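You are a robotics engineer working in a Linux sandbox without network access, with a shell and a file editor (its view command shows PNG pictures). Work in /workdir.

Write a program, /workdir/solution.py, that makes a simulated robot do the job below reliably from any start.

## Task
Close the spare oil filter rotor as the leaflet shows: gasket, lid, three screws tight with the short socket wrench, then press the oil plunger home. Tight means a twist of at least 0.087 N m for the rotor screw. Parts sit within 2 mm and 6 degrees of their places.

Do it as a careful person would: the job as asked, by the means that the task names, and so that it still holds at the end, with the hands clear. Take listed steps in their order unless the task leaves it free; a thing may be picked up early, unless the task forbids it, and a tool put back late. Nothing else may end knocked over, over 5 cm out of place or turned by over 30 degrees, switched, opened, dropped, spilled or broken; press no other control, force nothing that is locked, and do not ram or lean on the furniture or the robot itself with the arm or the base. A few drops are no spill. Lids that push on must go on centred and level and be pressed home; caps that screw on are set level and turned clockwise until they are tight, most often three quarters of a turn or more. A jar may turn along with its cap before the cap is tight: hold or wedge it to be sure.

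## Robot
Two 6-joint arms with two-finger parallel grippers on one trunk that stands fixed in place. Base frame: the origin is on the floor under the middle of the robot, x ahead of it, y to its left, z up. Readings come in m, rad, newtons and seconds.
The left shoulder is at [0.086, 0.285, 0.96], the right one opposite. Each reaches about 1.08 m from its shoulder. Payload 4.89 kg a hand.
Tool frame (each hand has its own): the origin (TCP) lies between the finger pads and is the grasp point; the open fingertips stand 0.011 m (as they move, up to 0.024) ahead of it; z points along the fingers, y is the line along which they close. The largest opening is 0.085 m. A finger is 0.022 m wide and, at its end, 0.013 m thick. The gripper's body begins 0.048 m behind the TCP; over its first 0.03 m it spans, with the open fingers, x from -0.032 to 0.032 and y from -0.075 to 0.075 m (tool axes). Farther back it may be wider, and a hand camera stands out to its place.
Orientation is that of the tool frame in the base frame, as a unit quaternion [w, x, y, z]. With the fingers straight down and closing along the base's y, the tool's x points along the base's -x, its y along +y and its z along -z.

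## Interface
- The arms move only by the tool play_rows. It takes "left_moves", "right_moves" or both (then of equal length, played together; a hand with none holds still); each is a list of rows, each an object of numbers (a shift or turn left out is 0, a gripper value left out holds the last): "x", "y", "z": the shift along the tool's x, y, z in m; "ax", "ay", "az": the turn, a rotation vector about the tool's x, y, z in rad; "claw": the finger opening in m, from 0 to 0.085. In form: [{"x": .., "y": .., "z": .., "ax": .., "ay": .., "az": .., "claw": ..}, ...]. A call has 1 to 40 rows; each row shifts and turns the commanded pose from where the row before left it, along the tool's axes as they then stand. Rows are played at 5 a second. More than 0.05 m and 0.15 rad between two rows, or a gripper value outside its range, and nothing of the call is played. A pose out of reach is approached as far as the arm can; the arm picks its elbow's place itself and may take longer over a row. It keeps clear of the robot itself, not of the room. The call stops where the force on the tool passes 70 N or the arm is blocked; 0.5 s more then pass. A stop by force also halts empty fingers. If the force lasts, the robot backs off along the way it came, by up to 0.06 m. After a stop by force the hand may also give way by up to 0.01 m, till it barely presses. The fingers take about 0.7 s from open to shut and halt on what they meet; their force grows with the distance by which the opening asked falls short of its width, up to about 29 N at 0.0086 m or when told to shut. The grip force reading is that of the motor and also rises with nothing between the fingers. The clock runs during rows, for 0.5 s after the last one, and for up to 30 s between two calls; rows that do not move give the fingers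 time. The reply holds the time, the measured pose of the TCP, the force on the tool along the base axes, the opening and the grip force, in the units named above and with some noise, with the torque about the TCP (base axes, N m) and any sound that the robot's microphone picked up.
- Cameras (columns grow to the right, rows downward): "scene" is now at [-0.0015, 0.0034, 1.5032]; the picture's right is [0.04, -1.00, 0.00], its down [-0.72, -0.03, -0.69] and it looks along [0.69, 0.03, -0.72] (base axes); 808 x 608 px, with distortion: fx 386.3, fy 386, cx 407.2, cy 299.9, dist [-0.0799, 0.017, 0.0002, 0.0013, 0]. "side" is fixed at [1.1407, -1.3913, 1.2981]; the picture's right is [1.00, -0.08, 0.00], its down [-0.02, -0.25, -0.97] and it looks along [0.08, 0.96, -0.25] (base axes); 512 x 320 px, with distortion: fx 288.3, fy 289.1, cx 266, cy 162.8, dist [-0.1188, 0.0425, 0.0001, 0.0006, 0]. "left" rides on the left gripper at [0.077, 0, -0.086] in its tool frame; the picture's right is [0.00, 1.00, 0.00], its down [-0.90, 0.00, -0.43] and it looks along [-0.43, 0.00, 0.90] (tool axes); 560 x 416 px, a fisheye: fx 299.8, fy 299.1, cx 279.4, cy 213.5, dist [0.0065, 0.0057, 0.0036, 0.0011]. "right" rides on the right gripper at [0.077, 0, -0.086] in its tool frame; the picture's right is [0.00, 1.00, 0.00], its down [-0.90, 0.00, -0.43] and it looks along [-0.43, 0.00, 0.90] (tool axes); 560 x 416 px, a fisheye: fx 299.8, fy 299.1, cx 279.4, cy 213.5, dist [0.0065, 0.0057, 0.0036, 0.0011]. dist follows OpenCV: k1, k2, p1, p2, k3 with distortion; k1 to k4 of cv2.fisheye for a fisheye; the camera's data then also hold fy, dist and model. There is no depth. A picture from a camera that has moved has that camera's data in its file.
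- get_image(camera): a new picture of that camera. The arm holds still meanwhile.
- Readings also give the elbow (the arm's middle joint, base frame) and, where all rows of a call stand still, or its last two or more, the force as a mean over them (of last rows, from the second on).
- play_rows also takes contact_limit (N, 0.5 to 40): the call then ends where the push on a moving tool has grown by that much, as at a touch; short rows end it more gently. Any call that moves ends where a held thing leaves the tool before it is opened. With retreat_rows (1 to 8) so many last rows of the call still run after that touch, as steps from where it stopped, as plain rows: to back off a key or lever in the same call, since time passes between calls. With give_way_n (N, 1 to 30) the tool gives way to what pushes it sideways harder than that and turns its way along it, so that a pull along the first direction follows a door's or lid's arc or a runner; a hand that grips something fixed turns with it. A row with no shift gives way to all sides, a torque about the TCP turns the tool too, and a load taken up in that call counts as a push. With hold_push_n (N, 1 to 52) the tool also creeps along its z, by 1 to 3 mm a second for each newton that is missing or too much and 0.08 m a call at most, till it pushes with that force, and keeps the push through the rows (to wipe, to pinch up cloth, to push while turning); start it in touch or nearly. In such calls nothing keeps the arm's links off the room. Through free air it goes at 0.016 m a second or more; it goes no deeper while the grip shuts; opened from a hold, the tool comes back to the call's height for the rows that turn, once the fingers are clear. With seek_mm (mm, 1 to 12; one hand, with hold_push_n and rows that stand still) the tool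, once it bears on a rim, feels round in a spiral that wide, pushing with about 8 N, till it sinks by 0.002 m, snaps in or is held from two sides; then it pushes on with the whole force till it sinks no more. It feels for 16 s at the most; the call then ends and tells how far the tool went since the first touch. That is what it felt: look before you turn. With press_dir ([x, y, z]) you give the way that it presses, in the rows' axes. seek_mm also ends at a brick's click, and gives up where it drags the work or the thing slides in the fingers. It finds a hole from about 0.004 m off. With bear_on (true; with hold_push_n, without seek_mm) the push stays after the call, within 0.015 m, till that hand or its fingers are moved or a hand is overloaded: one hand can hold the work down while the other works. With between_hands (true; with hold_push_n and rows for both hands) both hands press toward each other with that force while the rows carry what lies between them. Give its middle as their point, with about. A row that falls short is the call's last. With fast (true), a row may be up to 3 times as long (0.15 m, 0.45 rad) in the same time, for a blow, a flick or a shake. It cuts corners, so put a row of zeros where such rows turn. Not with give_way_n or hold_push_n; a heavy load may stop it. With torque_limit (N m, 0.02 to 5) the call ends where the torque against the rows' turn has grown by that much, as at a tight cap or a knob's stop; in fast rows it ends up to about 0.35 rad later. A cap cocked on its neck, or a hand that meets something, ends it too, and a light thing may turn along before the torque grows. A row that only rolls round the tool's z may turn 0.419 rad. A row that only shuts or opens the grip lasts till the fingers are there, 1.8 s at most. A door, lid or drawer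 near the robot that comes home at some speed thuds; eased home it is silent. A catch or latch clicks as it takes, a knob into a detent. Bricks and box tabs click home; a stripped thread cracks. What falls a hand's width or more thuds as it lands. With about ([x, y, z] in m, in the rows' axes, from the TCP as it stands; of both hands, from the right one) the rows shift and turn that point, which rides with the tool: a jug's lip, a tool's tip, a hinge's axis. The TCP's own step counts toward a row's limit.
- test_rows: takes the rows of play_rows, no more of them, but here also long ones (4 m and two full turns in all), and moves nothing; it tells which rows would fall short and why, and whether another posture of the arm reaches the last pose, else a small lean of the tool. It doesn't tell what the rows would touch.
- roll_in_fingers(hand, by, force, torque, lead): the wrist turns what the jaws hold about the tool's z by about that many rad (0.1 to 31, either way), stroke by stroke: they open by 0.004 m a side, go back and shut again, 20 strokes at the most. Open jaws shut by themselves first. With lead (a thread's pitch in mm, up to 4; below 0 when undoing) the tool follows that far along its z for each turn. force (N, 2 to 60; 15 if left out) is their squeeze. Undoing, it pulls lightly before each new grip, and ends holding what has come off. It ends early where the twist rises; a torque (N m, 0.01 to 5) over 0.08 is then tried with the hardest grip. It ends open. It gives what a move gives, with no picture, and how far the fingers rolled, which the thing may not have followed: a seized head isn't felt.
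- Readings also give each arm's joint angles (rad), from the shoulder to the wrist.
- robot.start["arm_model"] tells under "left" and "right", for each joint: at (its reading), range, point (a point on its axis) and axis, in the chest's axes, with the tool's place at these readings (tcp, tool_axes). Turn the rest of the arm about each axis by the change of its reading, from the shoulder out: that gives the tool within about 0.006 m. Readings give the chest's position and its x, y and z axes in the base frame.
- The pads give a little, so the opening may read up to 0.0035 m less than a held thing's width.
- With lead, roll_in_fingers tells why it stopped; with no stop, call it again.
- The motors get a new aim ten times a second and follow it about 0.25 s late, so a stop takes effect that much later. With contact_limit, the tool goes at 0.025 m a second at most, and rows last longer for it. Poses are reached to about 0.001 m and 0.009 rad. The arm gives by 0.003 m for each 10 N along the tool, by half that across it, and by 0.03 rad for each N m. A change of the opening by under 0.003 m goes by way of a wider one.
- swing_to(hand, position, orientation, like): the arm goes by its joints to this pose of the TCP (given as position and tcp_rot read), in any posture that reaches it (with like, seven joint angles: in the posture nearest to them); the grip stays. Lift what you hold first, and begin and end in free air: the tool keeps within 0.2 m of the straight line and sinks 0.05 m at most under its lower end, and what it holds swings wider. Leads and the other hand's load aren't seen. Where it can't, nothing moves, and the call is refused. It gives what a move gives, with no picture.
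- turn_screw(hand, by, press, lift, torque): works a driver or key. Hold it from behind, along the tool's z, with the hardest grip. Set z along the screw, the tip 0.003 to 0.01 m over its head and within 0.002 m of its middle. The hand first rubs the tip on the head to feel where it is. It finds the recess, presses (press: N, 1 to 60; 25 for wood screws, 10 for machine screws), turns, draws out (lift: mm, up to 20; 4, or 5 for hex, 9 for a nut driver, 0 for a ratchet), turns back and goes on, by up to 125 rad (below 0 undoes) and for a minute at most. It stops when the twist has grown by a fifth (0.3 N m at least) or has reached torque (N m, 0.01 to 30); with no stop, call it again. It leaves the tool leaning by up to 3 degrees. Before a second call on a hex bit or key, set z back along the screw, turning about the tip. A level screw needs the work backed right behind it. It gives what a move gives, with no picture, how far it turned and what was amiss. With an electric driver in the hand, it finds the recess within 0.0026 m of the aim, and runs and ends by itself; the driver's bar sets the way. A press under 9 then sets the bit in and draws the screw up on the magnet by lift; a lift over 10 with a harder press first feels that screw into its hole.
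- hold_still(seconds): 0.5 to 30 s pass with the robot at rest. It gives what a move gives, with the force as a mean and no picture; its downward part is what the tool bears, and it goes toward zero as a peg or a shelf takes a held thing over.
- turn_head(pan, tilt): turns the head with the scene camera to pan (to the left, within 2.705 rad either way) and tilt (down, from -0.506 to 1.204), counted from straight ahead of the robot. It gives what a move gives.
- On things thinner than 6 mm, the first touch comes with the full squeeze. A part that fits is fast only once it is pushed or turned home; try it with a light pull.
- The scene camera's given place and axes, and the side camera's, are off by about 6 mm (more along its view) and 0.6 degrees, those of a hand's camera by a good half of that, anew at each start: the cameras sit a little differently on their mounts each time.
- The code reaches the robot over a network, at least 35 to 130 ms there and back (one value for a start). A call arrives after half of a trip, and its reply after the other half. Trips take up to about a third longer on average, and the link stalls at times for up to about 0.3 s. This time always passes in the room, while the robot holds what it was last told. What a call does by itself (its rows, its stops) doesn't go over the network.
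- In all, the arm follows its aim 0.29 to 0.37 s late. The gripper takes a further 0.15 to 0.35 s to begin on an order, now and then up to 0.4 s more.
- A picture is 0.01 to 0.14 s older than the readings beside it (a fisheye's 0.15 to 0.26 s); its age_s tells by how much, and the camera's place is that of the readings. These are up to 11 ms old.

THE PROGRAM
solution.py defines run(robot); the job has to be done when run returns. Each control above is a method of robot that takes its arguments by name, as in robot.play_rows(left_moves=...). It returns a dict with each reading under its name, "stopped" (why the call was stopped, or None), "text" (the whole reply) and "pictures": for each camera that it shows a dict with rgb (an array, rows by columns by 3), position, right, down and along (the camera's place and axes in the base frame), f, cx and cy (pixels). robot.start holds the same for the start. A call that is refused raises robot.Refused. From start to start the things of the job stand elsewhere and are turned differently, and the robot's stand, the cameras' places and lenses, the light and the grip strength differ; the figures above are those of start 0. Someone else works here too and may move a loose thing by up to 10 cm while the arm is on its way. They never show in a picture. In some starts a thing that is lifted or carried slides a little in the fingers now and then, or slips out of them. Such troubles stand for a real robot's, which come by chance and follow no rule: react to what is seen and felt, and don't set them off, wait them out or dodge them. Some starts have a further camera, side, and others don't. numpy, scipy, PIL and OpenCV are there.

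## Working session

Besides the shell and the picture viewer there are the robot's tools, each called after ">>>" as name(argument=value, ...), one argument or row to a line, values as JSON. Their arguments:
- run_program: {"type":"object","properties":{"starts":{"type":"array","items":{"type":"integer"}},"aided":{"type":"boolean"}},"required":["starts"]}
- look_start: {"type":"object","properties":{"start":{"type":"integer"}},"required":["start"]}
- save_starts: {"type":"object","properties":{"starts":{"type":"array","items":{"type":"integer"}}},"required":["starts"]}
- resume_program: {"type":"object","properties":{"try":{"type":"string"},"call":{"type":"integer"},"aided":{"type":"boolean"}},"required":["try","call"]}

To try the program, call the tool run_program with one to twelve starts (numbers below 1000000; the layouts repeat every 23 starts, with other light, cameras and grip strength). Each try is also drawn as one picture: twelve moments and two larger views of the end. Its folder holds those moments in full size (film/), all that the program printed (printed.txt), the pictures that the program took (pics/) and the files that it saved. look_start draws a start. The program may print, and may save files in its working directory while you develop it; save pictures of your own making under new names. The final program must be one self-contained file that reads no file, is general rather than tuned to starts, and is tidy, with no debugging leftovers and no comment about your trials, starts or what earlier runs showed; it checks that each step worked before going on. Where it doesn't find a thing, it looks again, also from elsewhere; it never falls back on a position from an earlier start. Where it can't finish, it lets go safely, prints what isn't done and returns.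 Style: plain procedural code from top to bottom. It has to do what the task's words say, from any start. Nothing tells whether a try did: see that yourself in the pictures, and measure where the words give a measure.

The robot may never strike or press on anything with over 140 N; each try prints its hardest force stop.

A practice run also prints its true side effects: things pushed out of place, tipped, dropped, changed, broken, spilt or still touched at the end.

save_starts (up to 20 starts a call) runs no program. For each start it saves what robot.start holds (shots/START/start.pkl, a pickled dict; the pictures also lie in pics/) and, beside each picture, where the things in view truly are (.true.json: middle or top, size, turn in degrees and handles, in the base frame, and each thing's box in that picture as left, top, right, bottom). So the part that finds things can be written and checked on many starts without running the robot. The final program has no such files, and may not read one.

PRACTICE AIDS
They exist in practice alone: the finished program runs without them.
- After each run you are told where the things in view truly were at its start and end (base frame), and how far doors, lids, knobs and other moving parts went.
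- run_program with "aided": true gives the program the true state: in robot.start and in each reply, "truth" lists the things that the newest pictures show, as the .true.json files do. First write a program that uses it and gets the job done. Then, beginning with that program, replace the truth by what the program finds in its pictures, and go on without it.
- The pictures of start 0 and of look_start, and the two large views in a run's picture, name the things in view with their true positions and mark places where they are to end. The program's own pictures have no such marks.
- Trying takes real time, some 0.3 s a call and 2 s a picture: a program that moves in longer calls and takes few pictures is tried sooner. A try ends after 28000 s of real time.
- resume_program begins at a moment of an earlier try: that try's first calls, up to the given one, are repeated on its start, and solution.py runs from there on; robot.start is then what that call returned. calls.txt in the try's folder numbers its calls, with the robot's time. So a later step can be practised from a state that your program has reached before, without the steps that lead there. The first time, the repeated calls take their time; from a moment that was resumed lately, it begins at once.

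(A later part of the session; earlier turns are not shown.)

```bash
cd /workdir; cat src/f_steps.py
```

```text
# ---------------------------------------------------------------- holding a part

def forget(part):
    state["parts"] = [other for other in state["parts"] if other is not part]
    state["last seen"][part["kind"]] = middle(part)


def loose(kind):
    """The known parts of a kind that are not fitted yet; looks for one if there is none."""
    parts = [part for part in state["parts"] if part["kind"] == kind and not part.get("fitted")]
    return parts or [search(kind, state["last seen"].get(kind))]


def pose_in(hand):
    """The pose of the part that a hand holds."""
    (position, frame), grip = pose(hand), state["held"][hand]
    return position + frame @ lever_of(grip), frame @ grip["hold"][1].T


def note_pose(hand, origin, axes):
    state["held"][hand]["hold"] = hold_of(origin, axes, *pose(hand))


def holding(hand):
    return hand in state["held"] and opening(hand) > state["held"][hand]["width"] - 0.003


def check_hold(hand):
    if not holding(hand):
        raise Snag(f"the {state['held'][hand]['kind']} has left the fingers")


def give_up_grip(hand, why):
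    """Ends a try in which the grip proved of no use; the next try will take the part anew."""
    state["held"][hand]["use"] = "set aside"
    raise Snag(f"the {state['held'][hand]['kind']} {why}")


def shut_on(hand, part, grip):
    settle(hand, *tool_at(part["origin"], part["axes"], grip), tolerance=(0.0006, 0.0008, 0.0003))
    play(hand, [{"claw": grip["width"] - 0.005 if part["kind"] == "gasket" else 0.0}])
    note("shut", part["kind"], round(opening(hand) * 1e3, 1), (pose(hand)[0] - tool_at(part["origin"], part["axes"], grip)[0]) @ pose(hand)[1] * 1e3)  #D
    part["felt"] = opening(hand)


def onto_flats(hand, screw, grip):
    """A screw pivots in a grip across the corners of its head, so this takes it by the flats instead."""
    points, options = obstacles(middle(screw), None), []
    for twelfth in turn(np.outer([1, -1], UP * np.pi / 6)):
        turned = dict(grip, hold=(twelfth @ grip["hold"][0], twelfth @ grip["hold"][1]), wide=0.015)
        tool = tool_at(screw["origin"], screw["axes"], turned)
        options.append((clearance(points, *tool, turned) if reachable(hand, *tool) else -1.0, turned))
    room, turned = max(options, key=lambda option: option[0])
    if room < -0.001:
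        return grip
    play(hand, [{"claw": turned["wide"]}])
    shut_on(hand, screw, turned)
    return dict(turned, wide=grip["wide"])


def grasp(hand, part, grip):
    """Closes in on a part along the fingers and shuts them; returns whether they hold it."""
    position, axes = tool_at(part["origin"], part["axes"], grip)
    move(hand, position - (standoff(grip) - 0.006) * axes[:, 2], axes)
    if feel(hand, position - 0.001 * axes[:, 2] - pose(hand)[0], 0.002, 4.0):
        note("blocked", part["kind"], (pose(hand)[0] - position) * 1e3)  #D
        return False
    shut_on(hand, part, grip)
    if (part["kind"], grip["use"]) == ("screw", "fit") and 0.0086 < opening(hand) < 0.0098:
        grip = onto_flats(hand, part, grip)
    if not -0.003 < opening(hand) - grip["width"] < (0.02 if grip["use"] == "set aside" else 0.0018):
        play(hand, [{"claw": grip["wide"]}])
        return False
    position, axes = tool_at(part["origin"], part["axes"], grip)
    shift = (pose(hand)[0] - position) @ axes * [1, 0, 1]
    state["held"][hand] = dict(grip, hold=(grip["hold"][0] + grip["hold"][1] @ shift, grip["hold"][1]))
    return True


def let_go(hand):
    """Opens the fingers; returns the part, which is taken to stay where it is."""
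    origin, axes = pose_in(hand)
    grip = state["held"].pop(hand)
    state["last seen"][grip["kind"]] = origin
    play(hand, [{"claw": grip["wide"]}])
    return dict(kind=grip["kind"], origin=origin, axes=axes)


def inspect(hand):
    """The other hand's camera measures how a part really sits in the fingers."""
    observer, kind = OTHER[hand], state["held"][hand]["kind"]
    frame, plane = tilted(hand, 0.0), tilted(observer, SIDE[observer] * np.pi / 2)
    spot, half = at_height(free_spot(), 0.92), length(kind) / 2
    position = spot - frame @ (lever_of(state["held"][hand]) + half * state["held"][hand]["hold"][1][2])
    aside = position - (0.07 + 2 * half) * frame[:, 2]
    travel(hand, aside, DOWN)  # tilted only from here, the part's weight never pulls it sideways off the pads
    move_both({hand: (aside, frame), observer: (spot - plane @ [0.055, 0.0, 0.05 + half], plane)}, claw=0.0)
    backdrop = look(observer)
    move(hand, position, frame)
    view = silhouette(look(observer), backdrop)
    blank_out(view, hand)
    origin, axes = pose_in(hand)
    pivot = pose(hand)[0] + 0.016 * frame[:, 2]
    for slack, span, grain in ((0.6, 0.01 + half / 4, 0.0006), (0.09, 0.003, 0.0003), (0.018, 0.001, 0.0002)):
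        turns = turn(np.linspace(-slack, slack, 25)[:, None] * frame[:, 1])
        poses = [(pivot + each @ (origin - pivot), each @ axes) for each in turns]
        origin, axes, fit = match([view], [(LIGHT, SOLIDS[kind])], poses, span, grain, plane)
    note("inspect", kind, (origin - pose_in(hand)[0]) @ pose(hand)[1] * 1e3, np.degrees(rotation_vector(axes @ pose_in(hand)[1].T) @ pose(hand)[1])[1], round(fit, 2))  #D
    check(dict(kind=kind, origin=origin, axes=axes), "inspected")  #D
    if fit > 0.15:
        note_pose(hand, origin, axes)
    back_off(observer, 0.08)
    move(hand, position, DOWN)
    check_hold(hand)
    across, _, ahead = lever_of(state["held"][hand])
    if (kind, state["held"][hand]["use"]) == ("wrench", "fit") and (fit < 0.15 or abs(across) > 0.02 or ahead > 0.1):
        give_up_grip(hand, "has slid too far in the fingers")


def offer(hand):
    """Turns the head of the held part toward the other hand."""
    headward = state["held"][hand]["hold"][1][2]
    if headward[2] > 0.7:
        frame = turn(0.6 * SIDE[hand] * UP) @ tilted(hand, SIDE[hand] * np.pi / 2, np.pi / 2)
        move(hand, at_height(pose(hand)[0], 1.0), frame)
    else:
        frames = [tilted(hand, yaw) for yaw in (np.pi / 2, -np.pi / 2)]
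        move(hand, pose(hand)[0], max(frames, key=lambda frame: frame[2] @ headward))


def hand_over(giver):
    """Stands up a part that is held by its stem: the other hand takes it by its head."""
    taker, kind = OTHER[giver], state["held"][giver]["kind"]
    inspect(giver)
    offer(giver)
    origin, axes = pose_in(giver)
    grips = [head_grip(kind, yaw) for yaw in np.arange(0, 2 * np.pi, np.pi if kind == "wrench" else np.pi / 6)]
    away = pose(giver)[1][:, 2] + [-0.2, 0.0, 0.2]
    grip = max(grips, key=lambda grip: axes @ grip["hold"][1][:, 0] @ away)
    move(taker, *tool_at(origin + (standoff(grip) + 0.04) * axes[:, 2], axes, grip), claw=grip["wide"])
    if not grasp(taker, dict(kind=kind, origin=origin, axes=axes), grip):
        back_off(taker, standoff(grip) + 0.04)
        give_up_grip(giver, "was not passed on")
    let_go(giver)
    back_off(giver, 0.08)
    note("handed over", opening(taker))  #D
    inspect(taker)
    return taker


# ---------------------------------------------------------------- setting down

HOLE_DEPTHS = {"lid": 0.004, "screw": 0.0047, "plunger": 0.01, "wrench": BLOCK_TOP - BLOCK_FLOOR}


def measure_disc_in(hand):
    """Measures how the gasket or the lid is shifted and turned in the fingers."""
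    kind, (origin, axes) = state["held"][hand]["kind"], pose_in(hand)
    found, turned, fit = fit_disc([look(hand)], kind, origin, 0.008, axes, 0.3)
    note("in hand", kind, (found - origin) @ pose(hand)[1] * 1e3, np.degrees(rotation_vector(turned @ axes.T)[2]), round(fit, 3))  #D
    check(dict(kind=kind, origin=found, axes=turned), "in hand")  #D
    if fit > LEAST_FIT[kind]:
        note_pose(hand, found, turned)


def carry(hand, seats, height):
    """Brings the held part to this height over the best of the seats; returns that seat."""
    grip = state["held"][hand]
    seat = best_seat(hand, None, grip, seats)
    if seat is None:
        give_up_grip(hand, "cannot be brought to its place")
    goal = tool_at(seat[0] + height * UP, seat[1], grip)
    note("carry", grip["kind"], carrying_height(hand, goal), quiet=True)  #D
    travel(hand, *goal, height=carrying_height(hand, goal))
    check_hold(hand)
    if grip["kind"] in DISCS and grip["use"] == "fit":
        measure_disc_in(hand)
    return seat


def aim(hand, origin, axes):
    """Brings the held part exactly to this pose."""
    grip = state["held"][hand]
    settle(hand, *tool_at(origin, axes, grip), lever_of(grip), (0.0005, 0.0005, 0.001))


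def lower(hand, height, force=2.5):
    """Lowers the held part till it touches or its foot is at this height; returns the foot's height."""
    feel(hand, UP * (height - pose_in(hand)[0][2]), 0.001, force)
    return pose_in(hand)[0][2]


def set_aside(hand, seats=()):
    """Puts the held part on the bare bench, turned so that it can go on to the seats; returns the place."""
    kind, rest, spot = state["held"][hand]["kind"], state["held"][hand]["rest"], free_spot()
    prop = np.eye(3)
    if kind == "wrench" and rest[2, 2] > 0.5:  # held from its top, it is let down from halfway to lying
        rest, prop = tipped(90, 0.0), tipped(-45, 0.0)
    options = []
    for yaw in np.arange(12) * np.pi / 6:
        origin, axes = resting(kind, spot, TABLE, turn(UP * yaw) @ rest)
        part = dict(kind=kind, origin=origin, axes=axes)
        merit = plan_grip(part, seats)[0] - (height_under(surface(part)) > TABLE).mean()
        options.append((merit, [(origin, axes @ prop)]))
    origin, _ = carry(hand, [group for _, group in sorted(options, key=lambda option: -option[0])], 0.02)
    lower(hand, origin[2] - 0.004)
    let_go(hand)
    withdraw(hand)
    note("set aside", kind, origin)  #D
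    return spot


def ease_in(hand, seat):
    """Lowers the lid by light touches, which do not drag the gasket; returns whether it went in."""
    for offset in np.r_[np.zeros((2, 3)), 0.001 * heading(np.arange(5) * 2.5)]:
        aim(hand, seat[0] + offset + 0.009 * UP, seat[1])
        proud = lower(hand, seat[0][2] - 0.002) - seat[0][2]
        note("touch", "lid", offset[:2] * 1e3, (pose_in(hand)[0] - seat[0]) * 1e3)  #D
        check_hold(hand)
        if proud < 0.002:
            return True
    return False


def feel_in(hand, seat):
    """Seeks the hole in a small spiral; returns whether the held part went in."""
    kind = state["held"][hand]["kind"]
    depth, push = HOLE_DEPTHS[kind], 5 if kind == "screw" else 8
    aim(hand, seat[0] + (depth + 0.006) * UP, seat[1])
    for _ in range(4 if kind == "wrench" else 2):
        play(hand, [{}] * 3, hold_push_n=push, seek_mm=3, press_dir=(-UP @ pose(hand)[1]).tolist())
        note("seek", kind, (pose_in(hand)[0] - seat[0]) * 1e3, str(state["now"]["stopped"])[-110:-45])  #D
        check_hold(hand)
        if kind == "screw":
            if feel(hand, 0.007 * UP, 0.001, 3.0):  # its thread has caught, so it resists a light pull
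                return True
        elif pose_in(hand)[0][2] - seat[0][2] < 0.45 * depth:
            return True
    return False


def insert(hand, seats):
    """Puts the held part into the hole at one of the seats; returns that seat."""
    kind = state["held"][hand]["kind"]
    for index in range(3):
        if index:
            inspect(hand)
        seat = carry(hand, seats, HOLE_DEPTHS[kind] + 0.018)
        if (ease_in if kind == "lid" else feel_in)(hand, seat):
            return seat
        position, axes = pose(hand)
        move(hand, position + (HOLE_DEPTHS[kind] + 0.015) * UP, axes)
    give_up_grip(hand, "did not go into its hole")


def release(hand, seat):
    """Lets go of a part in its seat; returns the part with a picture of it."""
    distance = standoff(state["held"][hand])
    part = dict(let_go(hand), origin=seat[0], axes=seat[1])
    back_off(hand, distance + 0.005)
    return dict(part, views=[look(hand)])


def record(part):
    forget(part)
    state["parts"].append(dict(part, fitted=True))
    check(part, "set")  #D


# ---------------------------------------------------------------- picking up

def still_there(part, view):
    """Checks a part's place in a close picture and makes it more exact."""
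    kind, origin, axes = part["kind"], part["origin"], part["axes"]
    layers = LOOKS["wrench hub"] if kind == "wrench" and not fallen(part) else look_of(part)
    seen, _, fit = match([view], layers, [(origin, axes)], 0.005, 0.0003)
    note("still_there", kind, (seen - origin)[:2] * 1e3, round(fit, 2), quiet=True)  #D
    if fit < 0.75 * LEAST_FIT[kind] or gap(seen, origin) > 0.0025:
        return False
    spin = 0.005 if kind in DISCS else 0.04 if kind in SMALL and fallen(part) else 0.0
    steps = [(0.0, spin * UP)] if spin else []
    part["origin"], part["axes"], _ = polish([view] + part["views"][:2], layers, origin, axes, steps, 0.0003)
    return True


def take(hand, part, grip):
    """Tries one grip on a part; where that fails, it finds out how the part lies now."""
    kind, (position, axes) = part["kind"], tool_at(part["origin"], part["axes"], grip)
    travel(hand, position - standoff(grip) * axes[:, 2], axes, claw=grip["wide"])
    seen = still_there(part, look(hand)) or bool(misses_at(part))
    check(part, "before")  #D
    forget(part)
    if seen and grasp(hand, part, grip):
        return
    if kind in SMALL and grip["use"] == "fit" and abs(part.pop("felt", 0.0) - STEM_GRIPS[kind][1]) < 0.001:
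        back_off(hand)
        state["parts"].append(dict(part, origin=2 * middle(part) - part["origin"], axes=part["axes"] @ DOWN))
    else:
        state["misses"].append((middle(part), seen * axes[:, 1]))
        search(kind, middle(part))


def pick_up(kind, seats):
    """Takes a part of this kind so that it can go to one of the seats; returns the hand."""
    for _ in range(8):
        for hand, grip in list(state["held"].items()):
            if grip["kind"] == kind and grip["use"] != "set aside":
                return hand if grip["use"] == "fit" else hand_over(hand)
            search(grip["kind"], set_aside(hand, seats if grip["kind"] == kind else ()))
        plans = [(*plan_grip(part, seats), part) for part in loose(kind)]
        _, hand, grip, part = max(plans, key=lambda plan: plan[0])
        if hand is None:
            forget(part)
            state["misses"].append((middle(part), np.zeros(3)))
            raise Snag(f"the {kind} is out of reach")
        take(hand, part, grip)
    raise Snag(f"the {kind} could not be picked up")


# ---------------------------------------------------------------- gasket and lid

def as_laid(part):
    """The gasket or lid on the rotor as its pictures show it, and the shift and turn that it lacks."""
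    kind, (centre, holes) = part["kind"], state["rotor"]
    origin, axes, fit = fit_disc(part["views"], kind, part["origin"], 0.012)
    spin = wrap(bearing(holes[:, 0]) - bearing(axes[:, 0]), THIRDS[1])
    note("laid", kind, (origin - centre)[:2] * 1e3, round(-np.degrees(spin), 2), round(fit, 2))  #D
    check(dict(kind=kind, origin=origin, axes=axes), "laid")  #D
    if fit < LEAST_FIT[kind]:
        raise Snag(f"the {kind} does not lie on the rotor")
    return dict(part, origin=origin, axes=axes), at_height(centre - origin, 0.0), spin


def in_line(shift, spin):
    return gap(shift, 0.0) < 0.0015 and abs(spin) < 0.028


def line_up(hand, gasket):
    """Slides the gasket on the rotor under the fingertips till its holes are in line."""
    for _ in range(5):
        gasket, shift, spin = as_laid(gasket)
        if in_line(shift, spin):
            return record(gasket)
        ahead = arm_heading(hand, gasket["origin"])
        frame = attitude(ahead + wrap(bearing(shift) - ahead, np.pi))
        move(hand, gasket["origin"] + (fingertips(0.044) + 0.0135) * UP, frame, claw=0.044)
        feel(hand, -0.016 * UP, 0.001, 2.5)
        here = pose(hand)[0]
        path = [(here + share * shift, turn(share * spin * UP) @ frame) for share in np.linspace(0, 1, 13)]
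        play(hand, [{}] * 3 + rows_through(path) + [{}], hold_push_n=5)
        back_off(hand)
        gasket.update(origin=state["rotor"][0], views=[look(hand)])
    raise Snag("the gasket does not lie in its place")


def line_up_again(hand, gasket):
    """Takes a fresh look at a gasket that is known to be on the rotor, and lines it up."""
    forget(gasket)
    travel(hand, *drawn_in(hand, gasket["origin"] + 0.06 * UP, attitude(0.0)), claw=0.085)
    line_up(hand, dict(gasket, views=[look(hand)]))


def fit_gasket():
    centre = state["rotor"][0]
    if not state["held"] and gap(loose("gasket")[0]["origin"], centre) < 0.026:
        return line_up_again(nearest_hand(centre), loose("gasket")[0])
    seats = [seats_on_rotor(centre, FACE + 0.0065, 3)]
    hand = pick_up("gasket", seats)
    origin, axes = carry(hand, seats, 0.018)
    aim(hand, origin + 0.01 * UP, axes)
    aim(hand, at_height(origin, lower(hand, origin[2])), axes)
    line_up(hand, release(hand, (centre, axes)))


def fit_lid():
    if not fitted("gasket"):
        fit_gasket()
    seats = [seats_on_rotor(state["rotor"][0], FACE - 0.004, 3)]
    hand = pick_up("lid", seats)
    if state["again"]:
        line_up_again(OTHER[hand], fitted("gasket")[0])
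    lid, shift, spin = as_laid(release(hand, insert(hand, seats)))
    if not in_line(shift, spin):
        state["parts"].append(lid)
        raise Snag("the lid's holes are not in line")
    record(lid)


# ---------------------------------------------------------------- screws and plunger

def empty_holes():
    """The bolt holes without a screw, the farthest first."""
    holes = sorted(holes_of(*state["rotor"]), key=lambda hole: -hole[0])
    return [hole for hole in holes if all(gap(hole, screw["origin"]) > 0.01 for screw in fitted("screw"))]


def note_screw_in(hole, views):
    """Records the screw in this hole, if the views show one standing upright in it."""
    origin, axes, fit = match(views, LOOKS["screw"], [(hole, np.eye(3))], 0.003, 0.0003)
    bare = match(views, LOOKS["hole"], [(at_height(hole, LID_TOP), np.eye(3))], 0.002, 0.0003)[2]
    note("in hole?", (origin - hole)[:2] * 1e3, round(fit, 2), round(bare, 2))  #D
    if fit > LEAST_FIT["screw"] and bare < 1.8 * fit and gap(origin, hole) < 0.0013:
        record(dict(kind="screw", origin=hole, axes=axes))


def fit_screws():
    if state["again"] and not state["held"]:
        views = views_around(state["rotor"][0])
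        for hole in empty_holes():
            note_screw_in(hole, views)
    while empty_holes():
        seats = [seats_on_rotor(hole, FACE, 24) for hole in empty_holes()]
        hand = pick_up("screw", seats)
        record(release(hand, insert(hand, seats)))
        note("screw done")  #D


def fit_plunger():
    seats = [seats_on_rotor(state["rotor"][0], FACE + 0.01, 24)]
    hand = pick_up("plunger", seats)
    seat = insert(hand, seats)
    note("plunger down", (pose_in(hand)[0] - seat[0]) * 1e3)  #D
    plunger = release(hand, seat)
    state["parts"].append(plunger)
    top = seat[0] + length("plunger") * UP
    move(hand, top + (fingertips(0.0) + 0.015) * UP, attitude(split(hand, *pose(hand))[0]), claw=0.0)
    feel(hand, -0.016 * UP, 0.002, 4.0)
    play(hand, [{}] * 8, hold_push_n=20)
    proud = pose(hand)[0][2] - fingertips(0.0) - top[2]
    note("plunger pressed", proud * 1e3, np.array(state["now"][hand + "_wrist_force"]))  #D
    back_off(hand)
    snapshot(hand, "plunger set")  #D
    if abs(proud) > 0.002:
        plunger["origin"] = seat[0] + max(proud, 0.0) * UP
        raise Snag("the plunger is not home")
    record(plunger)
```

```bash
cd /workdir; cat src/g_wrench.py src/h_run.py; cat src/x_debug.py src/x_e6.py
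```

```text
# ---------------------------------------------------------------- the wrench

STROKE = np.radians(300)  # five flats of the screw's head
TIGHT = 0.15  # N m; well above the 0.087 asked for, as the reading is noisy


def twist(hand):
    """The torque with which the screw resists a clockwise turn."""
    return float(state["now"][hand + "_wrist_torque"] @ pose_in(hand)[1][:, 2])


def steady_twist(hand):
    readings = []
    for _ in range(4):
        order("hold_still", seconds=0.5)
        readings.append(twist(hand))
    return np.mean(readings)


def spin(hand, angle, **limits):
    """Turns the held wrench clockwise about its own axis while pressing it on the screw."""
    (origin, axes), grip = pose_in(hand), state["held"][hand]
    turns = np.linspace(0.0, -angle, int(abs(angle) / 0.145) + 2)
    rows = rows_through([tool_at(origin, axes @ turn(UP * each), grip) for each in turns])
    return play(hand, rows + [{}], hold_push_n=6, **limits)


def stance(hand, top):
    """The wrench's axes at the start of a stroke; it leans only if the arm would not reach."""
    grip = state["held"][hand]
    upright = turn(UP * (arm_heading(hand, top) + STROKE / 2 - bearing(-grip["hold"][1][:, 0])))
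    inward = unit(at_height(state["arms"][hand]["point"][0] - top, 0.0))
    for lean in np.arange(0.0, 0.16, 0.008):
        axes = turn(lean * np.cross(UP, inward)) @ upright
        if all(reachable(hand, *tool_at(top + 0.009 * UP, axes @ turn(-UP * STROKE * share), grip))
               for share in (0.0, 0.5, 1.0)):
            return axes
    raise Snag("a screw is out of the wrench's reach")


def wind_back(hand, axes):
    """Lifts the socket off the screw and rolls the wrist back to the start of a stroke."""
    position, frame = pose(hand)
    angle = split(hand, position, axes @ state["held"][hand]["hold"][1])[0] - split(hand, position, frame)[0]
    count = int(abs(angle) / 0.41) + 1
    play(hand, [{"z": -0.006}] * 2 + [{}] + [{"az": float(-angle / count)}] * count)


def draw_tight(hand):
    """Turns on in small steps, as far as the wrist allows; returns whether the screw is tight."""
    tight = False
    for _ in range(10):
        if tight or split(hand, *pose(hand))[0] - arm_heading(hand, pose(hand)[0]) < -2.75:
            break
        spin(hand, 0.14)
        first = twist(hand)  #D
        tight = twist(hand) > TIGHT - 0.02 and steady_twist(hand) > TIGHT
        note("torque", round(first, 2), round(twist(hand), 2), state["now"][hand + "_joint angles"][6], tight, quiet=True)  #D
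    for _ in range(4):
        spin(hand, -0.07)
        if twist(hand) < 0.06:
            break
    return tight


def run_down(hand, screw):
    """Turns one screw stroke by stroke; returns whether it got tight."""
    top = screw["origin"] + 0.0157 * UP
    axes = stance(hand, top)
    travel(hand, *drawn_in(hand, *tool_at(top + 0.02 * UP, axes, state["held"][hand])))
    tight = False
    for _ in range(10):
        aim(hand, top + 0.008 * axes[:, 2], axes)
        play(hand, [{}] * 5, hold_push_n=6)
        height = pose_in(hand)[0][2] - top[2]
        if not -0.011 < height < 0.003:
            note("wrench height", (pose_in(hand)[0] - top) * 1e3)  #D
            break
        tight = spin(hand, STROKE, torque_limit=0.15) and draw_tight(hand)
        note("stroke", round(height * 1e3, 1), (pose_in(hand)[0] - top) * 1e3, np.array(state["now"][hand + "_wrist_torque"]), tight, quiet=True)  #D
        if tight:
            break
        wind_back(hand, axes)
    back_off(hand, 0.015)
    return tight


def tighten_screws():
    if state["again"] and any(grip["use"] == "fit" for grip in state["held"].values()):
        put_wrench_back()  # for a fresh, straight grip
    hand = pick_up("wrench", [])
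    inspect(hand)
    for screw in fitted("screw"):
        for _ in range(5):
            screw["tight"] = screw.get("tight") or run_down(hand, screw)
            if screw["tight"]:
                break
            inspect(hand)
        else:
            raise Snag("a screw did not get tight")


def put_wrench_back():
    hand = pick_up("wrench", [])
    origin, axes = state["block"]
    views = views_around(origin)
    mouth, _, fit = match(views, LOOKS["block"], [(at_height(origin, BLOCK_TOP), axes)], 0.008, 0.0003)
    note("mouth", (mouth - origin) * 1e3, fit)  #D
    seats = seats_at(at_height(mouth if fit > 0.3 else origin, BLOCK_FLOOR), axes, 2)
    seat = insert(hand, [seats[:1], seats[1:]])
    wrench = release(hand, seat)
    hub, _, fit = match(wrench["views"], LOOKS["wrench hub"], [seat], 0.008, 0.0003)
    note("hub", (hub - seat[0]) * 1e3, fit)  #D
    if fit < 0.75 * LEAST_FIT["wrench"]:
        raise Snag("the wrench does not stand in its block")
    state["parts"].append(wrench)


# ---------------------------------------------------------------- the job

STEPS = (
    (study_bench, "finding the rotor and its parts"),
    (fit_gasket, "laying the gasket"),
    (fit_lid, "fitting the lid"),
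    (fit_screws, "setting the screws in"),
    (tighten_screws, "tightening the screws"),
    (put_wrench_back, "putting the wrench back"),
    (fit_plunger, "pressing the plunger home"),
)
MOST_MISSES = 24  # after so many grips that found nothing, a part counts as lost


def recover():
    """Takes stock after a snag: a part that has left the fingers will be looked for again."""
    order("hold_still", seconds=1.0)
    for hand in HANDS:
        if hand in state["held"] and not holding(hand):
            let_go(hand)
        if hand not in state["held"]:
            play(hand, [{"claw": min(opening(hand) + 0.006, 0.085)}])
        withdraw(hand)


def attempt(step, count):
    """Runs a step, and again after each snag; returns whether it worked."""
    for index in range(count):
        try:
            state["again"] = index > 0
            if state["again"]:
                recover()
            dump(step.__name__)  #D
            step()
            note("done", step.__name__)  #D
            return True
        except (Snag, state["robot"].Refused) as snag:
            print("Snag:", snag)
            note("SNAG", step.__name__, str(snag)[:90])  #D
            if len(state["misses"]) > MOST_MISSES:
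                break
    return False


def clear_away():
    """Sets down on the bench whatever is still held, and takes both hands away."""
    for hand in list(state["held"]):
        set_aside(hand)
    for hand in HANDS:
        withdraw(hand)
    move_both({hand: parked(hand) for hand in HANDS})


def run(robot):
    state.update(robot=robot, now=dict(robot.start), arms=robot.start["arm_model"], held={}, misses=[],
                 mount={hand: np.zeros(6) for hand in HANDS})
    state["last seen"] = {}
    for index, (step, _) in enumerate(STEPS):
        if not attempt(step, 10):
            print("Not done:", ", ".join(words for _, words in STEPS[index:]))
            break
    else:
        print("The rotor is closed.")
    attempt(clear_away, 3)


# ---------------------------------------------------------------- development aids
import pickle, time, traceback
np.set_printoptions(precision=4, suppress=True, linewidth=250)
DBG = dict(calls=0, n=0, t0=time.time(), truth=[], pics=[])
NAMES = {'gasket': 'rotor gasket', 'lid': 'rotor lid', 'screw': 'rotor screw', 'plunger': 'oil plunger', 'wrench': 'short socket wrench'}
def fmt(x):
    if isinstance(x, np.ndarray): return str(np.round(x, 4 if np.abs(x).max(initial=0) < 1.2 and x.shape == (3,) and x[2] > 0.7 and x[0] > 0.5 else 2).tolist()).replace(' ', '')
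    return str(round(float(x), 4)) if isinstance(x, (float, np.floating)) else str(x)
def note(*a, quiet=False):
    line = f"[c{DBG['calls']} p{DBG['n']}] " + ' '.join(map(fmt, a))
    open('log.txt', 'a').write(f"{state['now'].get('clock', 0):.0f}s/{time.time() - DBG['t0']:.0f} " + line + '\n')
    if not quiet and VERBOSE: _print(line)
VERBOSE = False
_print = print
def print(*a):
    if a[0] != 'Snag:': _print(*a)
class Quit(Exception): pass
LIMIT = 1600
_order = order
def order(control, **arguments):
    DBG['calls'] += 1
    if state['now'].get('clock', 0) > LIMIT: raise Quit('time')
    reply = _order(control, **arguments)
    if reply.get('stopped'): note('stopped', reply['stopped'][:110], quiet=True)
    if 'sound' in reply['text'] or 'heard' in reply['text']: note('sound', [l for l in reply['text'].split('\n') if 'sound' in l or 'heard' in l], quiet=True)
    if control == 'get_image':
        h = arguments['camera']; pic = dict(reply['pictures'][h]); pic['png'] = cv2.imencode('.png', pic.pop('rgb'))[1]
        DBG['truth'] = reply.get('truth') or []; DBG['n'] += 1
        held = {k: dict(kind=v['kind'], hold=v['hold']) for k, v in state['held'].items()}
        with open('pics.pkl', 'ab') as f:
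            pickle.dump(dict(pic=pic, hand=h, pose=pose(h), opening=opening(h), truth=DBG['truth'], poses={k: pose(k) for k in HANDS}, held=held, call=DBG['calls']), f)
    return reply
def snapshot(hand, tag):
    order('get_image', camera=hand); note('snapshot', tag, quiet=True)
    if hand in state['held']: check(dict(kind=state['held'][hand]['kind'], origin=pose_in(hand)[0], axes=pose_in(hand)[1]), 'held')
def check(part, tag):
    T = [t for t in DBG['truth'] if t['name'] == NAMES[part['kind']]]
    if not T: return note('check', part['kind'], tag, 'no truth', quiet=True)
    c = middle(part); t = min(T, key=lambda t: np.linalg.norm(c - t['centre']))
    note('check', part['kind'], tag, 'truth-est', (t['centre'] - c) * 1e3, 'tilt', t['tilt'], 'yaw', t['yaw'], round(np.degrees(bearing(part['axes'][:, 0])), 1), np.array(t['centre']), quiet=True)
_look = look
def look(hand):
    view = _look(hand); view['index'] = DBG['n'] - 1 + DBG.get('base', 0); return view
def dump(tag):
    import zlib
    keep = {k: v for k, v in state.items() if k not in ('robot', 'now', 'parts')}
    keep['parts'] = [dict(p, views=[v['index'] for v in p.get('views', [])[:2]]) for p in state.get('parts', [])]
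    keep['chest'] = state['now']['chest position']
    open(f"state_{DBG['calls']:04d}_{tag}.z", 'wb').write(zlib.compress(pickle.dumps(keep)))
    if tag == 'fit_gasket': note('rotor', state['rotor'][0], np.degrees(bearing(state['rotor'][1][:, 0])), [(p['kind'][0], round(p['fit'], 2)) for p in state['parts']])
_search = search
def search(kind, near=None):
    try: part = _search(kind, near)
    except Snag:
        note('truth', [(np.array(t['centre']), t['tilt'], t['yaw']) for t in DBG['truth'] if t['name'] == NAMES[kind]]); raise Quit('lost ' + kind)
    check(part, 'found'); return part
_run = run
def run(robot):
    try: _run(robot)
    except Quit as q: note('QUIT', str(q)); print('QUIT', q)
    except Exception: note('CRASH', traceback.format_exc()); print(traceback.format_exc()[-400:])
    note('end'); print(sum('SNAG' in l for l in open('log.txt')), 'snags')


import sys
LIMIT = 2600
BUDGET = dict(gasket=2, lid=2, screw=2, plunger=1, wrench=1)
_move_both = move_both
def move_both(goals, claw=None):
    callers = [f.name for f in traceback.extract_stack()]
    for hand, goal in goals.items():
        grip = state['held'].get(hand)
        if not grip or grip['use'] != 'fit' or not BUDGET[grip['kind']] or 'travel' not in callers or 'set_aside' in callers: continue
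        count = row_count(hand, pose(hand), goal)
        if np.linalg.norm(goal[0] - pose(hand)[0]) < 0.015 or RNG.random() > (0.6 if len(goals) == 2 else 0.25): continue
        BUDGET[grip['kind']] -= 1
        rows = rows_through(poses_between(hand, pose(hand), goal, count)) + [{}, {}, {}]
        k = int(RNG.integers(0, count)); rows = rows[:k + 3]; rows[k]['claw'] = min(grip['width'] + 0.011, 0.085)
        try: play(hand, rows)
        except Snag: pass
        play(hand, [{}] * 3); play(hand, [{'claw': 0.0}])
        note('INJECT', grip['kind'], 'at', pose(hand)[0], 'row', k, 'of', count, 'opening', opening(hand))
        if not holding(hand): raise Snag('injected slip')
    _move_both(goals, claw)
_grips_for = grips_for
def grips_for(part):
    steep = MODE['steep'] and part['kind'] == 'screw' and fallen(part) and 'stray' not in part and 'set_aside' not in [f.name for f in traceback.extract_stack()]
    for grip in _grips_for(part):
        if not steep or grip['use'] == 'set aside' and tool_at(part['origin'], part['axes'], grip)[1][2, 2] > -0.85: yield grip
_grasp = grasp
def grasp(hand, part, grip):
    if part['kind'] == 'wrench' and MODE['handle']:
        MODE['handle'] = False; BUDGET['wrench'] = 0
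        odd = dict(grip, hold=(grip['hold'][0] + [0.033 * RNG.choice([-1, 1]), 0, 0.052], turn([RNG.uniform(-0.3, 0.3), 0, 0]) @ grip['hold'][1]))
        p, R = tool_at(part['origin'], part['axes'], odd); p = part['origin'] + part['axes'] @ [odd['hold'][0][0], 0, 0.121] - 0.012 * R[:, 2]
        odd['hold'] = hold_of(part['origin'], part['axes'], p, R)
        move(hand, p - 0.05 * R[:, 2], R); ok = _grasp(hand, part, odd); note('INJECT handle', ok)
        if ok:
            move(hand, pose(hand)[0] + 0.07 * UP, pose(hand)[1]); state['held'][hand] = dict(grip)
        return ok
    ok = _grasp(hand, part, grip)
    if ok and grip['use'] == 'set aside': MODE['steep'] = False
    return ok
def tighten_screws():
    inspect(pick_up('wrench', []))
STEPS = tuple((tighten_screws, w) if s.__name__ == 'tighten_screws' else (s, w) for s, w in STEPS)
_run2 = run
def run(robot):
    global RNG, MODE
    RNG = np.random.default_rng(int(robot.start['pictures']['scene']['rgb'].sum()) % 100000)
    MODE = dict(handle=RNG.random() < 0.5, steep=RNG.random() < 0.5)
    _run2(robot)
```

```bash
cd /workdir; cat src/d_find.py
```

```text
# ---------------------------------------------------------------- the bench from above

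CELL = 0.002
BENCH = lattice(np.arange(0.55, 1.06, CELL), np.arange(-0.62, 0.56, CELL), [0.0])[:, :, 0]

# What gives a thing away from afar: its height, its tint, and the bands in and around it.
HINTS = {
    "rotor": (0.748, lambda light, red, blue: red < -0.15, (0.04, 0.054), (0.08, 0.09)),
    "gasket": (0.75, lambda light, red, blue: red < -0.15, (0.023, 0.035), (0.04, 0.046)),
    "lid": (0.748, lambda light, red, blue: blue < -0.3 - red, (0.0, 0.034), (0.04, 0.046)),
    "screw": (0.749, lambda light, red, blue: 2 * red - light, (0.0, 0.005), (0.006, 0.01)),
    "plunger": (0.761, lambda light, red, blue: light + blue, (0.002, 0.007), (0.008, 0.012)),
    "wrench": (0.785, lambda light, red, blue: red > 0.2, (0.0, 0.02), (0.05, 0.06)),
}


def from_above(views, z):
    """The tints that each view shows at this height over each cell of the bench."""
    return tints(np.array([colours(view, BENCH + UP * z) for view in views]))


def band_mean(images, valid, band):
    """The mean of each picture over a ring round each cell, and how much of that ring was seen."""
    reach = np.arange(-int(band[1] / CELL), int(band[1] / CELL) + 1) * CELL
    radius = np.linalg.norm(lattice(reach, reach), axis=-1)
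    ring = np.float32((radius >= band[0]) & (radius <= band[1]))[None]
    total, cover = (signal.fftconvolve(np.float32(np.where(valid, part, 0.0)), ring / ring.sum(), "same", (1, 2))
                    for part in (images, 1.0))
    return total / np.maximum(cover, 0.3), cover


def candidates(kind, views, allowed, count):
    """The places in the allowed cells that look most like this kind of thing."""
    z, tint, inner, outer = HINTS[kind]
    light, red, blue = from_above(views, z)
    (inside, cover), (around, cover_around) = (
        band_mean(tint(light, red, blue), np.isfinite(light), band) for band in (inner, outer))
    seen = (cover > 0.6) & (cover_around > 0.3)
    score, votes = (seen * np.tanh(2 * (inside - around))).sum(0), seen.sum(0) + 0.5
    score = np.where(allowed, score / votes, 0.0)
    peaks = (score == ndimage.maximum_filter(score, 7)) & (score > 0.05)
    return BENCH[peaks][np.argsort(-score[peaks])[:count]]


def leaflet_heights(views):
    """Heights of the standing leaflets, from the long bright edge at their foot."""
    light, red, _ = from_above(views, TABLE + 0.002)
    behind, before = np.roll(light, -2, 1), np.roll(light, 2, 1)
    rising = (behind - before > 0.15) & (behind > 0.12) & (np.abs(np.roll(red, -2, 1)) < 0.16)
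    edge = rising.sum(0) >= np.clip(np.isfinite(light).sum(0) / 2, 1, 2)
    feet = np.zeros_like(edge)
    for slant in range(-10, 11):
        line = cv2.line(np.zeros((21, 71), np.float32), (0, 10 - slant), (70, 10 + slant), 1 / 71)
        feet |= cv2.filter2D(np.float32(edge), -1, line, borderType=cv2.BORDER_CONSTANT) > 0.6
    feet &= BENCH[..., 0] > 0.75
    depth = np.cumsum(np.maximum.accumulate(ndimage.maximum_filter(feet, (1, 21)), 0), 0) * CELL
    return TABLE + np.minimum(2.1 * ndimage.grey_closing(depth, (1, 45)), 0.28)


def fixture_heights(views):
    """Heights of the wooden, dark and blue things, carved from their outlines in all views."""
    heights, standing = np.full(BENCH.shape[:2], TABLE), True
    for z in np.arange(TABLE + 0.003, 0.87, 0.006):
        light, red, blue = from_above(views, z)
        solid = (red - blue > 0.3) | (blue > 0.15) | (light < -0.9) | (light > 0.3) & (blue < -0.1)
        seen = np.isfinite(light).sum(0)
        standing = standing & ndimage.binary_closing(solid.sum(0) > 0.75 * seen, np.ones((3, 3)))
        heights[standing] = z + 0.003
    return ndimage.grey_opening(heights, 4)


def rectangle_round(cells):
    """The cells of the smallest rectangle round these cells, and its corners."""
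    corners = cv2.boxPoints(cv2.minAreaRect(np.argwhere(cells)[:, ::-1].astype(np.float32)))
    return cv2.fillConvexPoly(np.zeros(cells.shape), np.rint(corners).astype(np.int32), 1.0), corners


def rotor_heights(views):
    """Heights of the rotor, of the green plate under it and of that plate's bolts."""
    light, red, _ = from_above(views, 0.748)
    distance = gap(BENCH, state["rotor"][0])
    green = ((red < -0.15).sum(0) > 0.5 * np.isfinite(light).sum(0)) & (distance < 0.082)
    plate, corners = rectangle_round(green | (distance < 0.05))
    for corner in corners.mean(0) + 0.8 * (corners - corners.mean(0)):
        cv2.circle(plate, np.rint(corner).astype(int), 3, 1.5, -1)
    return np.where(distance < 0.04, FACE + 0.0015, TABLE + 0.008 * plate)


def stand_heights(views, gasket):
    """Heights of the pale wooden stand that the gasket lies on."""
    light, red, blue = from_above(views, gasket["origin"][2])
    distance = gap(BENCH, gasket["origin"])
    pale = ((light > 0.15) & (red > 0.0) & (blue < -0.1)).sum(0) > 0.6 * np.isfinite(light).sum(0)
    stand = pale & (distance < 0.058) | (distance < 0.02)
    return TABLE + (gasket["origin"][2] - TABLE) * rectangle_round(stand)[0]


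def height_under(points):
    cells = np.rint((points - BENCH[0, 0])[..., :2] / CELL).astype(int)
    cells = np.clip(cells, 0, np.array(BENCH.shape[:2]) - 1)
    return state["heights"][cells[..., 0], cells[..., 1]]


def free_spot():
    """The place near the rotor, in easy reach of both hands, with the most bare bench round it."""
    offset = BENCH - state["rotor"][0]
    bare = (state["heights"] == TABLE) & (np.abs(offset[..., :2] + 0.01) < [0.12, 0.22]).all(-1)
    for part in state["parts"]:
        bare &= gap(BENCH, middle(part)) > (0.012 if part["kind"] in SMALL else 0.045)
    room = ndimage.distance_transform_edt(bare) * CELL
    for hand in HANDS:
        room *= gap(BENCH, state["arms"][hand]["point"][0]) < 0.83
    return at_height(BENCH.reshape(-1, 3)[room.argmax()], TABLE)


def in_sight(eye, point):
    ray = point + np.linspace(0.006, 0.15, 40)[:, None] * unit(eye - point)
    return (ray[:, 2] > height_under(ray) - 0.004).all()


def best_views(views, point, count):
    """The nearest views that show this point."""
    useful = [view for view in views if in_sight(camera(view)[0], point)
              and np.isfinite(colours(view, point + 0.006 * heading(THIRDS)[None])).mean() > 0.5]
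    return sorted(useful, key=lambda view: np.linalg.norm(camera(view)[0] - point))[:count]


# ---------------------------------------------------------------- the loose parts

# The true solids, and the tilts in degrees at which each kind may come to rest.
SOLIDS = {
    "gasket": [rod(0.037, 0.0, 0.0015)],
    "lid": [rod(0.0197, 0.0, 0.005), rod(0.0367, 0.005, 0.008), rod(0.018, 0.008, 0.011),
            rod(0.0102, 0.011, 0.0235)],
    "screw": [rod(0.0025, 0.0, 0.0085), rod(0.0052, 0.0085, 0.0102), rod(0.0042, 0.0102, 0.0157)],
    "plunger": PLUNGER,
    "wrench": WRENCH,
}
TILTS = {"gasket": (0,), "lid": (0, 180), "screw": (0, 71, 100), "plunger": (0, 30, 90), "wrench": (0, 90)}
# How to look for each kind: the spins of an upright one, the span and the grain of the shifts,
# the least fit that counts, and by how much a tilted one has to fit better.
SEARCHES = {
    "gasket": (np.arange(30) * 0.07, 0.012, 0.0006, 0.25, 0.0),
    "lid": (np.arange(30) * 0.07, 0.012, 0.0006, 0.25, 0.0),
    "screw": ((0.0,), 0.005, 0.0004, 0.3, 0.04),
    "plunger": ((0.0,), 0.005, 0.0004, 0.3, 0.04),
    "wrench": (np.arange(24) * np.pi / 24, 0.08, 0.0016, 0.17, 0.2),
}
LEAST_FIT = {kind: row[3] for kind, row in SEARCHES.items()}
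# Where each kind shows its colour (a radius and a height), and the least and the most of its three tints.
COLOURS = {
    "gasket": (0.032, 0.001, (-9, -9, -9), (9, -0.1, 9)),
    "lid": (0.032, 0.007, (-9, -0.1, -9), (9, 9, -0.1)),
    "screw": (0.0015, 0.012, (-1.5, 0.022, -0.1), (0.45, 0.2, 0.1)),
    "plunger": (0.0015, 0.016, (-0.5, -0.12, -0.1), (9, 0.15, 0.3)),
    "wrench": (0.0015, 0.121, (-0.7, -0.12, -0.12), (9, 0.15, 0.3)),
}


def rims(kind):
    return np.vstack([rim for rim, _ in SOLIDS[kind]])


def length(kind):
    return rims(kind)[:, 2].max()


def resting(kind, place, level, axes):
    """The pose of a part that rests on this level with its middle over this place."""
    return at_height(place - axes[:, 2] * length(kind) / 2, level - (rims(kind) @ axes[2]).min()), axes


def tipped(tilt, direction):
    return turn(UP * direction) @ turn([np.radians(tilt), 0.0, 0.0])


def middle(part):
    return part["origin"] + part["axes"][:, 2] * length(part["kind"]) / 2


def surface(part):
    """Points all over a part."""
    points = []
    for rim, _ in SOLIDS[part["kind"]]:
        low, high = rim[:48:2], rim[48::2]
        shares = np.linspace(0, 1, int(np.linalg.norm(high[0] - low[0]) / 0.004) + 2)
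        points += [low + share * (high - low) for share in shares]
        points += [high + share * (high.mean(0) - high) for share in (0.15, 0.3, 0.45, 0.7)]
    return part["origin"] + np.vstack(points) @ part["axes"].T


def fallen(part):
    return part["axes"][2, 2] < 0.5


def fitted(kind):
    return [part for part in state["parts"] if part["kind"] == kind and part.get("fitted")]


def misses_at(part):
    """The closing directions of the grips that failed where this part is."""
    return [closing for place, closing in state["misses"] if gap(place, middle(part)) < 0.008]


def promise(part):
    """How likely a find is to be real."""
    return part["fit"] + believable(part) - 0.06 * len(misses_at(part))


def levels_at(kind, place, tilt):
    """The heights on which a part may rest at this place."""
    if kind == "wrench":
        if "block" in state and gap(place, state["block"][0]) > 0.05:
            return (TABLE,)
        return (TABLE,) if tilt else (BLOCK_FLOOR, BLOCK_TOP)
    if gap(place, state["rotor"][0]) < 0.037:
        return (FACE if kind == "gasket" else FACE - 0.002,)
    if kind == "gasket":
        return TABLE, TABLE + 0.012
    ground = height_under(place + 0.005 * heading(np.arange(8) * np.pi / 4)).max()
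    return (TABLE, 0.748) if ground > 0.745 else (TABLE,)


def refined(views, layers, origin, axes, may_lean):
    """The pose of a large part made exact; it is taken to lean only where that fits clearly better."""
    level = leaning = origin, axes, 0.0
    for size in (1.0, 0.3):
        spin = [(0.0, 0.03 * size * UP)]
        lean = [(0.003 * size, 0.0 * UP)] + [(0.0, 0.07 * size * way) for way in np.eye(3)[:2]]
        level = polish(views, layers, *level[:2], spin, 0.0005)
        if may_lean:
            leaning = polish(views, layers, *leaning[:2], spin + lean, 0.0005)
    note("lean?", round(level[2], 3), round(leaning[2], 3), round(leaning[1][2, 2], 4), quiet=True)  #D
    return max(level, (*leaning[:2], leaning[2] / 1.06), key=lambda pose: pose[2])


def locate(kind, views, place, tilts):
    """The part of this kind near this place, in the pose that fits the views best."""
    spins, span, grain, least, handicap = SEARCHES[kind]
    parts = []
    for tilt in tilts:
        ways = np.linspace(0, 2 * np.pi, max(16, 2 * len(spins)), endpoint=False) if tilt % 180 else spins
        for level in levels_at(kind, place, tilt):
            poses = [resting(kind, place, level, tipped(tilt, way)) for way in ways]
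            layers = look_of(dict(kind=kind, axes=poses[0][1]))
            origin, axes, fit = match(views, layers, poses, span, grain)
            if kind not in SMALL and fit > 0.7 * least:
                origin, axes, fit = refined(views, layers, origin, axes, kind in DISCS or tilt)
            parts.append(dict(kind=kind, origin=origin, axes=axes, fit=fit - handicap * (tilt > 0), views=views))
    return max(parts, key=lambda part: part["fit"])


def look_of(part):
    return LOOKS["stray screw" if "stray" in part else part["kind"] + " outline" * bool(fallen(part))]


def mean_tints(views, centre, radius):
    """The usual tints of a level ring in these views; zero if none of them shows it."""
    seen = np.vstack([colours(view, centre + radius * heading(np.arange(12) * np.pi / 6)[None]) for view in views])
    return np.zeros(3) if np.isnan(seen).all() else np.nanmedian(tints(seen), (1, 2))


def believable(part):
    """Whether a part fits its pictures well and has the right colours in and around it."""
    radius, z, least, most = COLOURS[part["kind"]]
    inside = mean_tints(part["views"], part["origin"] + z * part["axes"][:, 2], radius)
    part["inside"] = inside  #D
    if part["fit"] < LEAST_FIT[part["kind"]] or (inside < least).any() or (inside > most).any():
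        return False
    if part["kind"] not in SMALL or "stray" in part:
        return True
    light, red, blue = mean_tints(part["views"], middle(part), 0.011)
    buried = height_under(middle(part)) > TABLE + 0.01 and part["origin"][2] < TABLE + 0.02
    return light > -0.8 and red - blue < 0.35 and not buried


def strays(views):
    """What may be screws that have fallen over on the fitted lid."""
    for angle in np.arange(12) * np.pi / 6:
        place = at_height(state["rotor"][0], LID_TOP) + 0.026 * heading(angle)
        close = best_views(views, place + 0.008 * UP, 4)
        if len(close) >= 2:
            poses = [resting("screw", place, LID_TOP, tipped(71 * (k > 0), k * np.pi / 6)) for k in range(13)]
            origin, axes, fit = match(close, LOOKS["stray screw"], poses, 0.007, 0.0004)
            yield dict(kind="screw", origin=origin, axes=axes, fit=fit - 0.15, views=close, stray=True)


def likely_parts(kind, views, tilts, near=None):
    """What may be parts of a kind that are not known yet, the clearest first."""
    rotor, parts = state["rotor"][0], []
    allowed = gap(BENCH, rotor) > 0.042
    if near is not None:
        allowed &= gap(BENCH, near) < 0.14
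    for part in state["parts"]:
        allowed &= gap(BENCH, middle(part)) > (0.039 if part["kind"] in DISCS else 0.009)
    if kind in SMALL:
        parts += strays(views) if kind == "screw" and fitted("lid") else []
        places = candidates(kind, views, allowed & (state["heights"] < TABLE + 0.01), 30)
        views = [without_wood(view) for view in views]
    elif kind in DISCS:
        places = list(candidates(kind, views, allowed, 3))
        places += list(rotor + 0.014 * heading(np.arange(4) * np.pi / 2)) if kind in state["last seen"] else []
    else:
        places = [near] if near is not None else BENCH[50:160:55, 110:520:55].reshape(-1, 3)
    for place in places:
        close = best_views(views, at_height(place, max(height_under(place), 0.755)), 4)
        if len(close) >= 2:
            parts.append(locate(kind, close, place, tilts))
            note("candidate", kind, parts[-1]["origin"], parts[-1]["axes"][2, 2], parts[-1]["fit"], believable(parts[-1]), quiet=True)  #D
    distinct = []
    for part in sorted(parts, key=promise, reverse=True):
        others = distinct + [other for other in state["parts"] if other["kind"] not in DISCS]
        if all(gap(middle(part), middle(other)) > 0.008 for other in others):
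            distinct.append(part)
    return distinct


def find(kind, views, count, tilts=(0,), near=None):
    return [part for part in likely_parts(kind, views, tilts, near)[:count] if believable(part)]


def survey():
    """Pictures of the whole bench from both hands."""
    views = []
    for hand in HANDS:
        withdraw(hand)
    for x, left_y, right_y, yaw in ((0.7, 0.1, -0.36, 0.0), (0.7, 0.32, -0.13, 0.0),
                                    (0.83, 0.3, -0.1, 1.57), (0.83, 0.1, -0.3, 1.57)):
        move_both({hand: (np.array([x, y, CLEAR]), attitude(SIDE[hand] * yaw))
                   for hand, y in zip(HANDS, (left_y, right_y))}, claw=0.0)
        views += [look(hand) for hand in HANDS]
    return views


def views_around(place):
    """Pictures of a place from three sides, taken from above everything."""
    hand, views = nearest_hand(place), []
    for yaw in (1.4, 0.0, -1.4):
        axes = attitude(arm_heading(hand, place) + yaw)
        travel(hand, *drawn_in(hand, at_height(place - 0.035 * axes[:, 0], CLEAR), axes), claw=0.0)
        views.append(look(hand))
    return views


def views_of_rotor(hand, place):
    """Close pictures of the rotor from five sides."""
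    views, outward = [], bearing(place - state["arms"][hand]["point"][0])
    travel(hand, *drawn_in(hand, at_height(place + [-0.04, 0.04 * SIDE[hand], 0.0], CLEAR), DOWN), claw=0.0)
    for yaw, pitch, roll, ahead in ((0.0, 0.5, 0.0, (0.03, 0.0, 0.1)), (1.2, 0.0, 0.0, (0.035, 0.0, 0.05)),
                                    (0.0, 0.0, 0.35, (0.04, 0.0, 0.06)), (-1.2, 0.0, 0.0, (0.035, 0.0, 0.05)),
                                    (0.0, -0.15, 0.0, (0.05, 0.02, 0.08))):
        axes = attitude(yaw + outward / 2, pitch, roll * SIDE[hand])
        move(hand, *drawn_in(hand, place - axes @ ahead, axes))
        views.append(look(hand))
    return views


def find_near(kind, place):
    """Looks at a place from close by; a part that shows off to one side gets a second look."""
    for _ in range(2):
        found = find(kind, views_around(place), 1, TILTS[kind], place)
        if not found or gap(middle(found[0]), place) < 0.05:
            break
        place = middle(found[0])
    return found


def places_to_look(kind, near):
    """First a likely place, then the best guesses from a new survey of the whole bench."""
    if near is not None:
        yield near
    yield from map(middle, likely_parts(kind, survey(), TILTS[kind])[:3])


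def search(kind, near=None):
    """Looks for a part that is not known till it has a clear find, or else takes the best one."""
    found = []
    for place in places_to_look(kind, near):
        found = sorted(found + find_near(kind, place), key=promise, reverse=True)
        if found and promise(found[0]) > 1 + 1.45 * LEAST_FIT[kind]:
            break
    if not found:
        raise Snag(f"no {kind} was found")
    note("search", kind, found[0]["origin"], found[0]["axes"][:, 2], found[0]["fit"], "stray" in found[0])  #D
    state["parts"].append(found[0])
    return found[0]


def wrench_in_block(views):
    for place in candidates("wrench", views, True, 3):
        for wrench in find("wrench", views_around(place), 1, near=place):
            return wrench
    raise Snag("the wrench was not found")


def study_bench():
    """Finds the rotor, the fixtures and the loose parts."""
    views = survey()
    places = candidates("rotor", views, BENCH[..., 0] < 0.86, 1)
    if not len(places):
        raise Snag("the rotor was not found")
    place = at_height(places[0], FACE)
    close = [view for hand in HANDS for view in views_of_rotor(hand, place)]
    state["heights"] = np.full(BENCH.shape[:2], TABLE)
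    state["rotor"] = calibrate(close, best_views(views, place, 4), place)
    state["parts"] = []
    for kind in DISCS:
        state["parts"] += find(kind, views + close, 1)
    state["parts"].append(wrench_in_block(views))
    state["block"] = state["parts"][-1]["origin"], state["parts"][-1]["axes"]
    fixtures = fixture_heights(views + close[::5])
    fixtures[gap(BENCH, state["rotor"][0]) < 0.06] = TABLE
    for part in state["parts"]:
        if part["kind"] == "lid":
            fixtures[gap(BENCH, part["origin"]) < 0.044] = TABLE
        if part["kind"] == "gasket":
            near = gap(BENCH, part["origin"]) < 0.058
            fixtures[near] = stand_heights(views, part)[near]
    state["heights"] = np.maximum.reduce([leaflet_heights(views), fixtures, rotor_heights(views)])
    state["parts"] += find("plunger", views + close, 1, (0, 30))
    state["parts"] += find("screw", views + close, 3)
```

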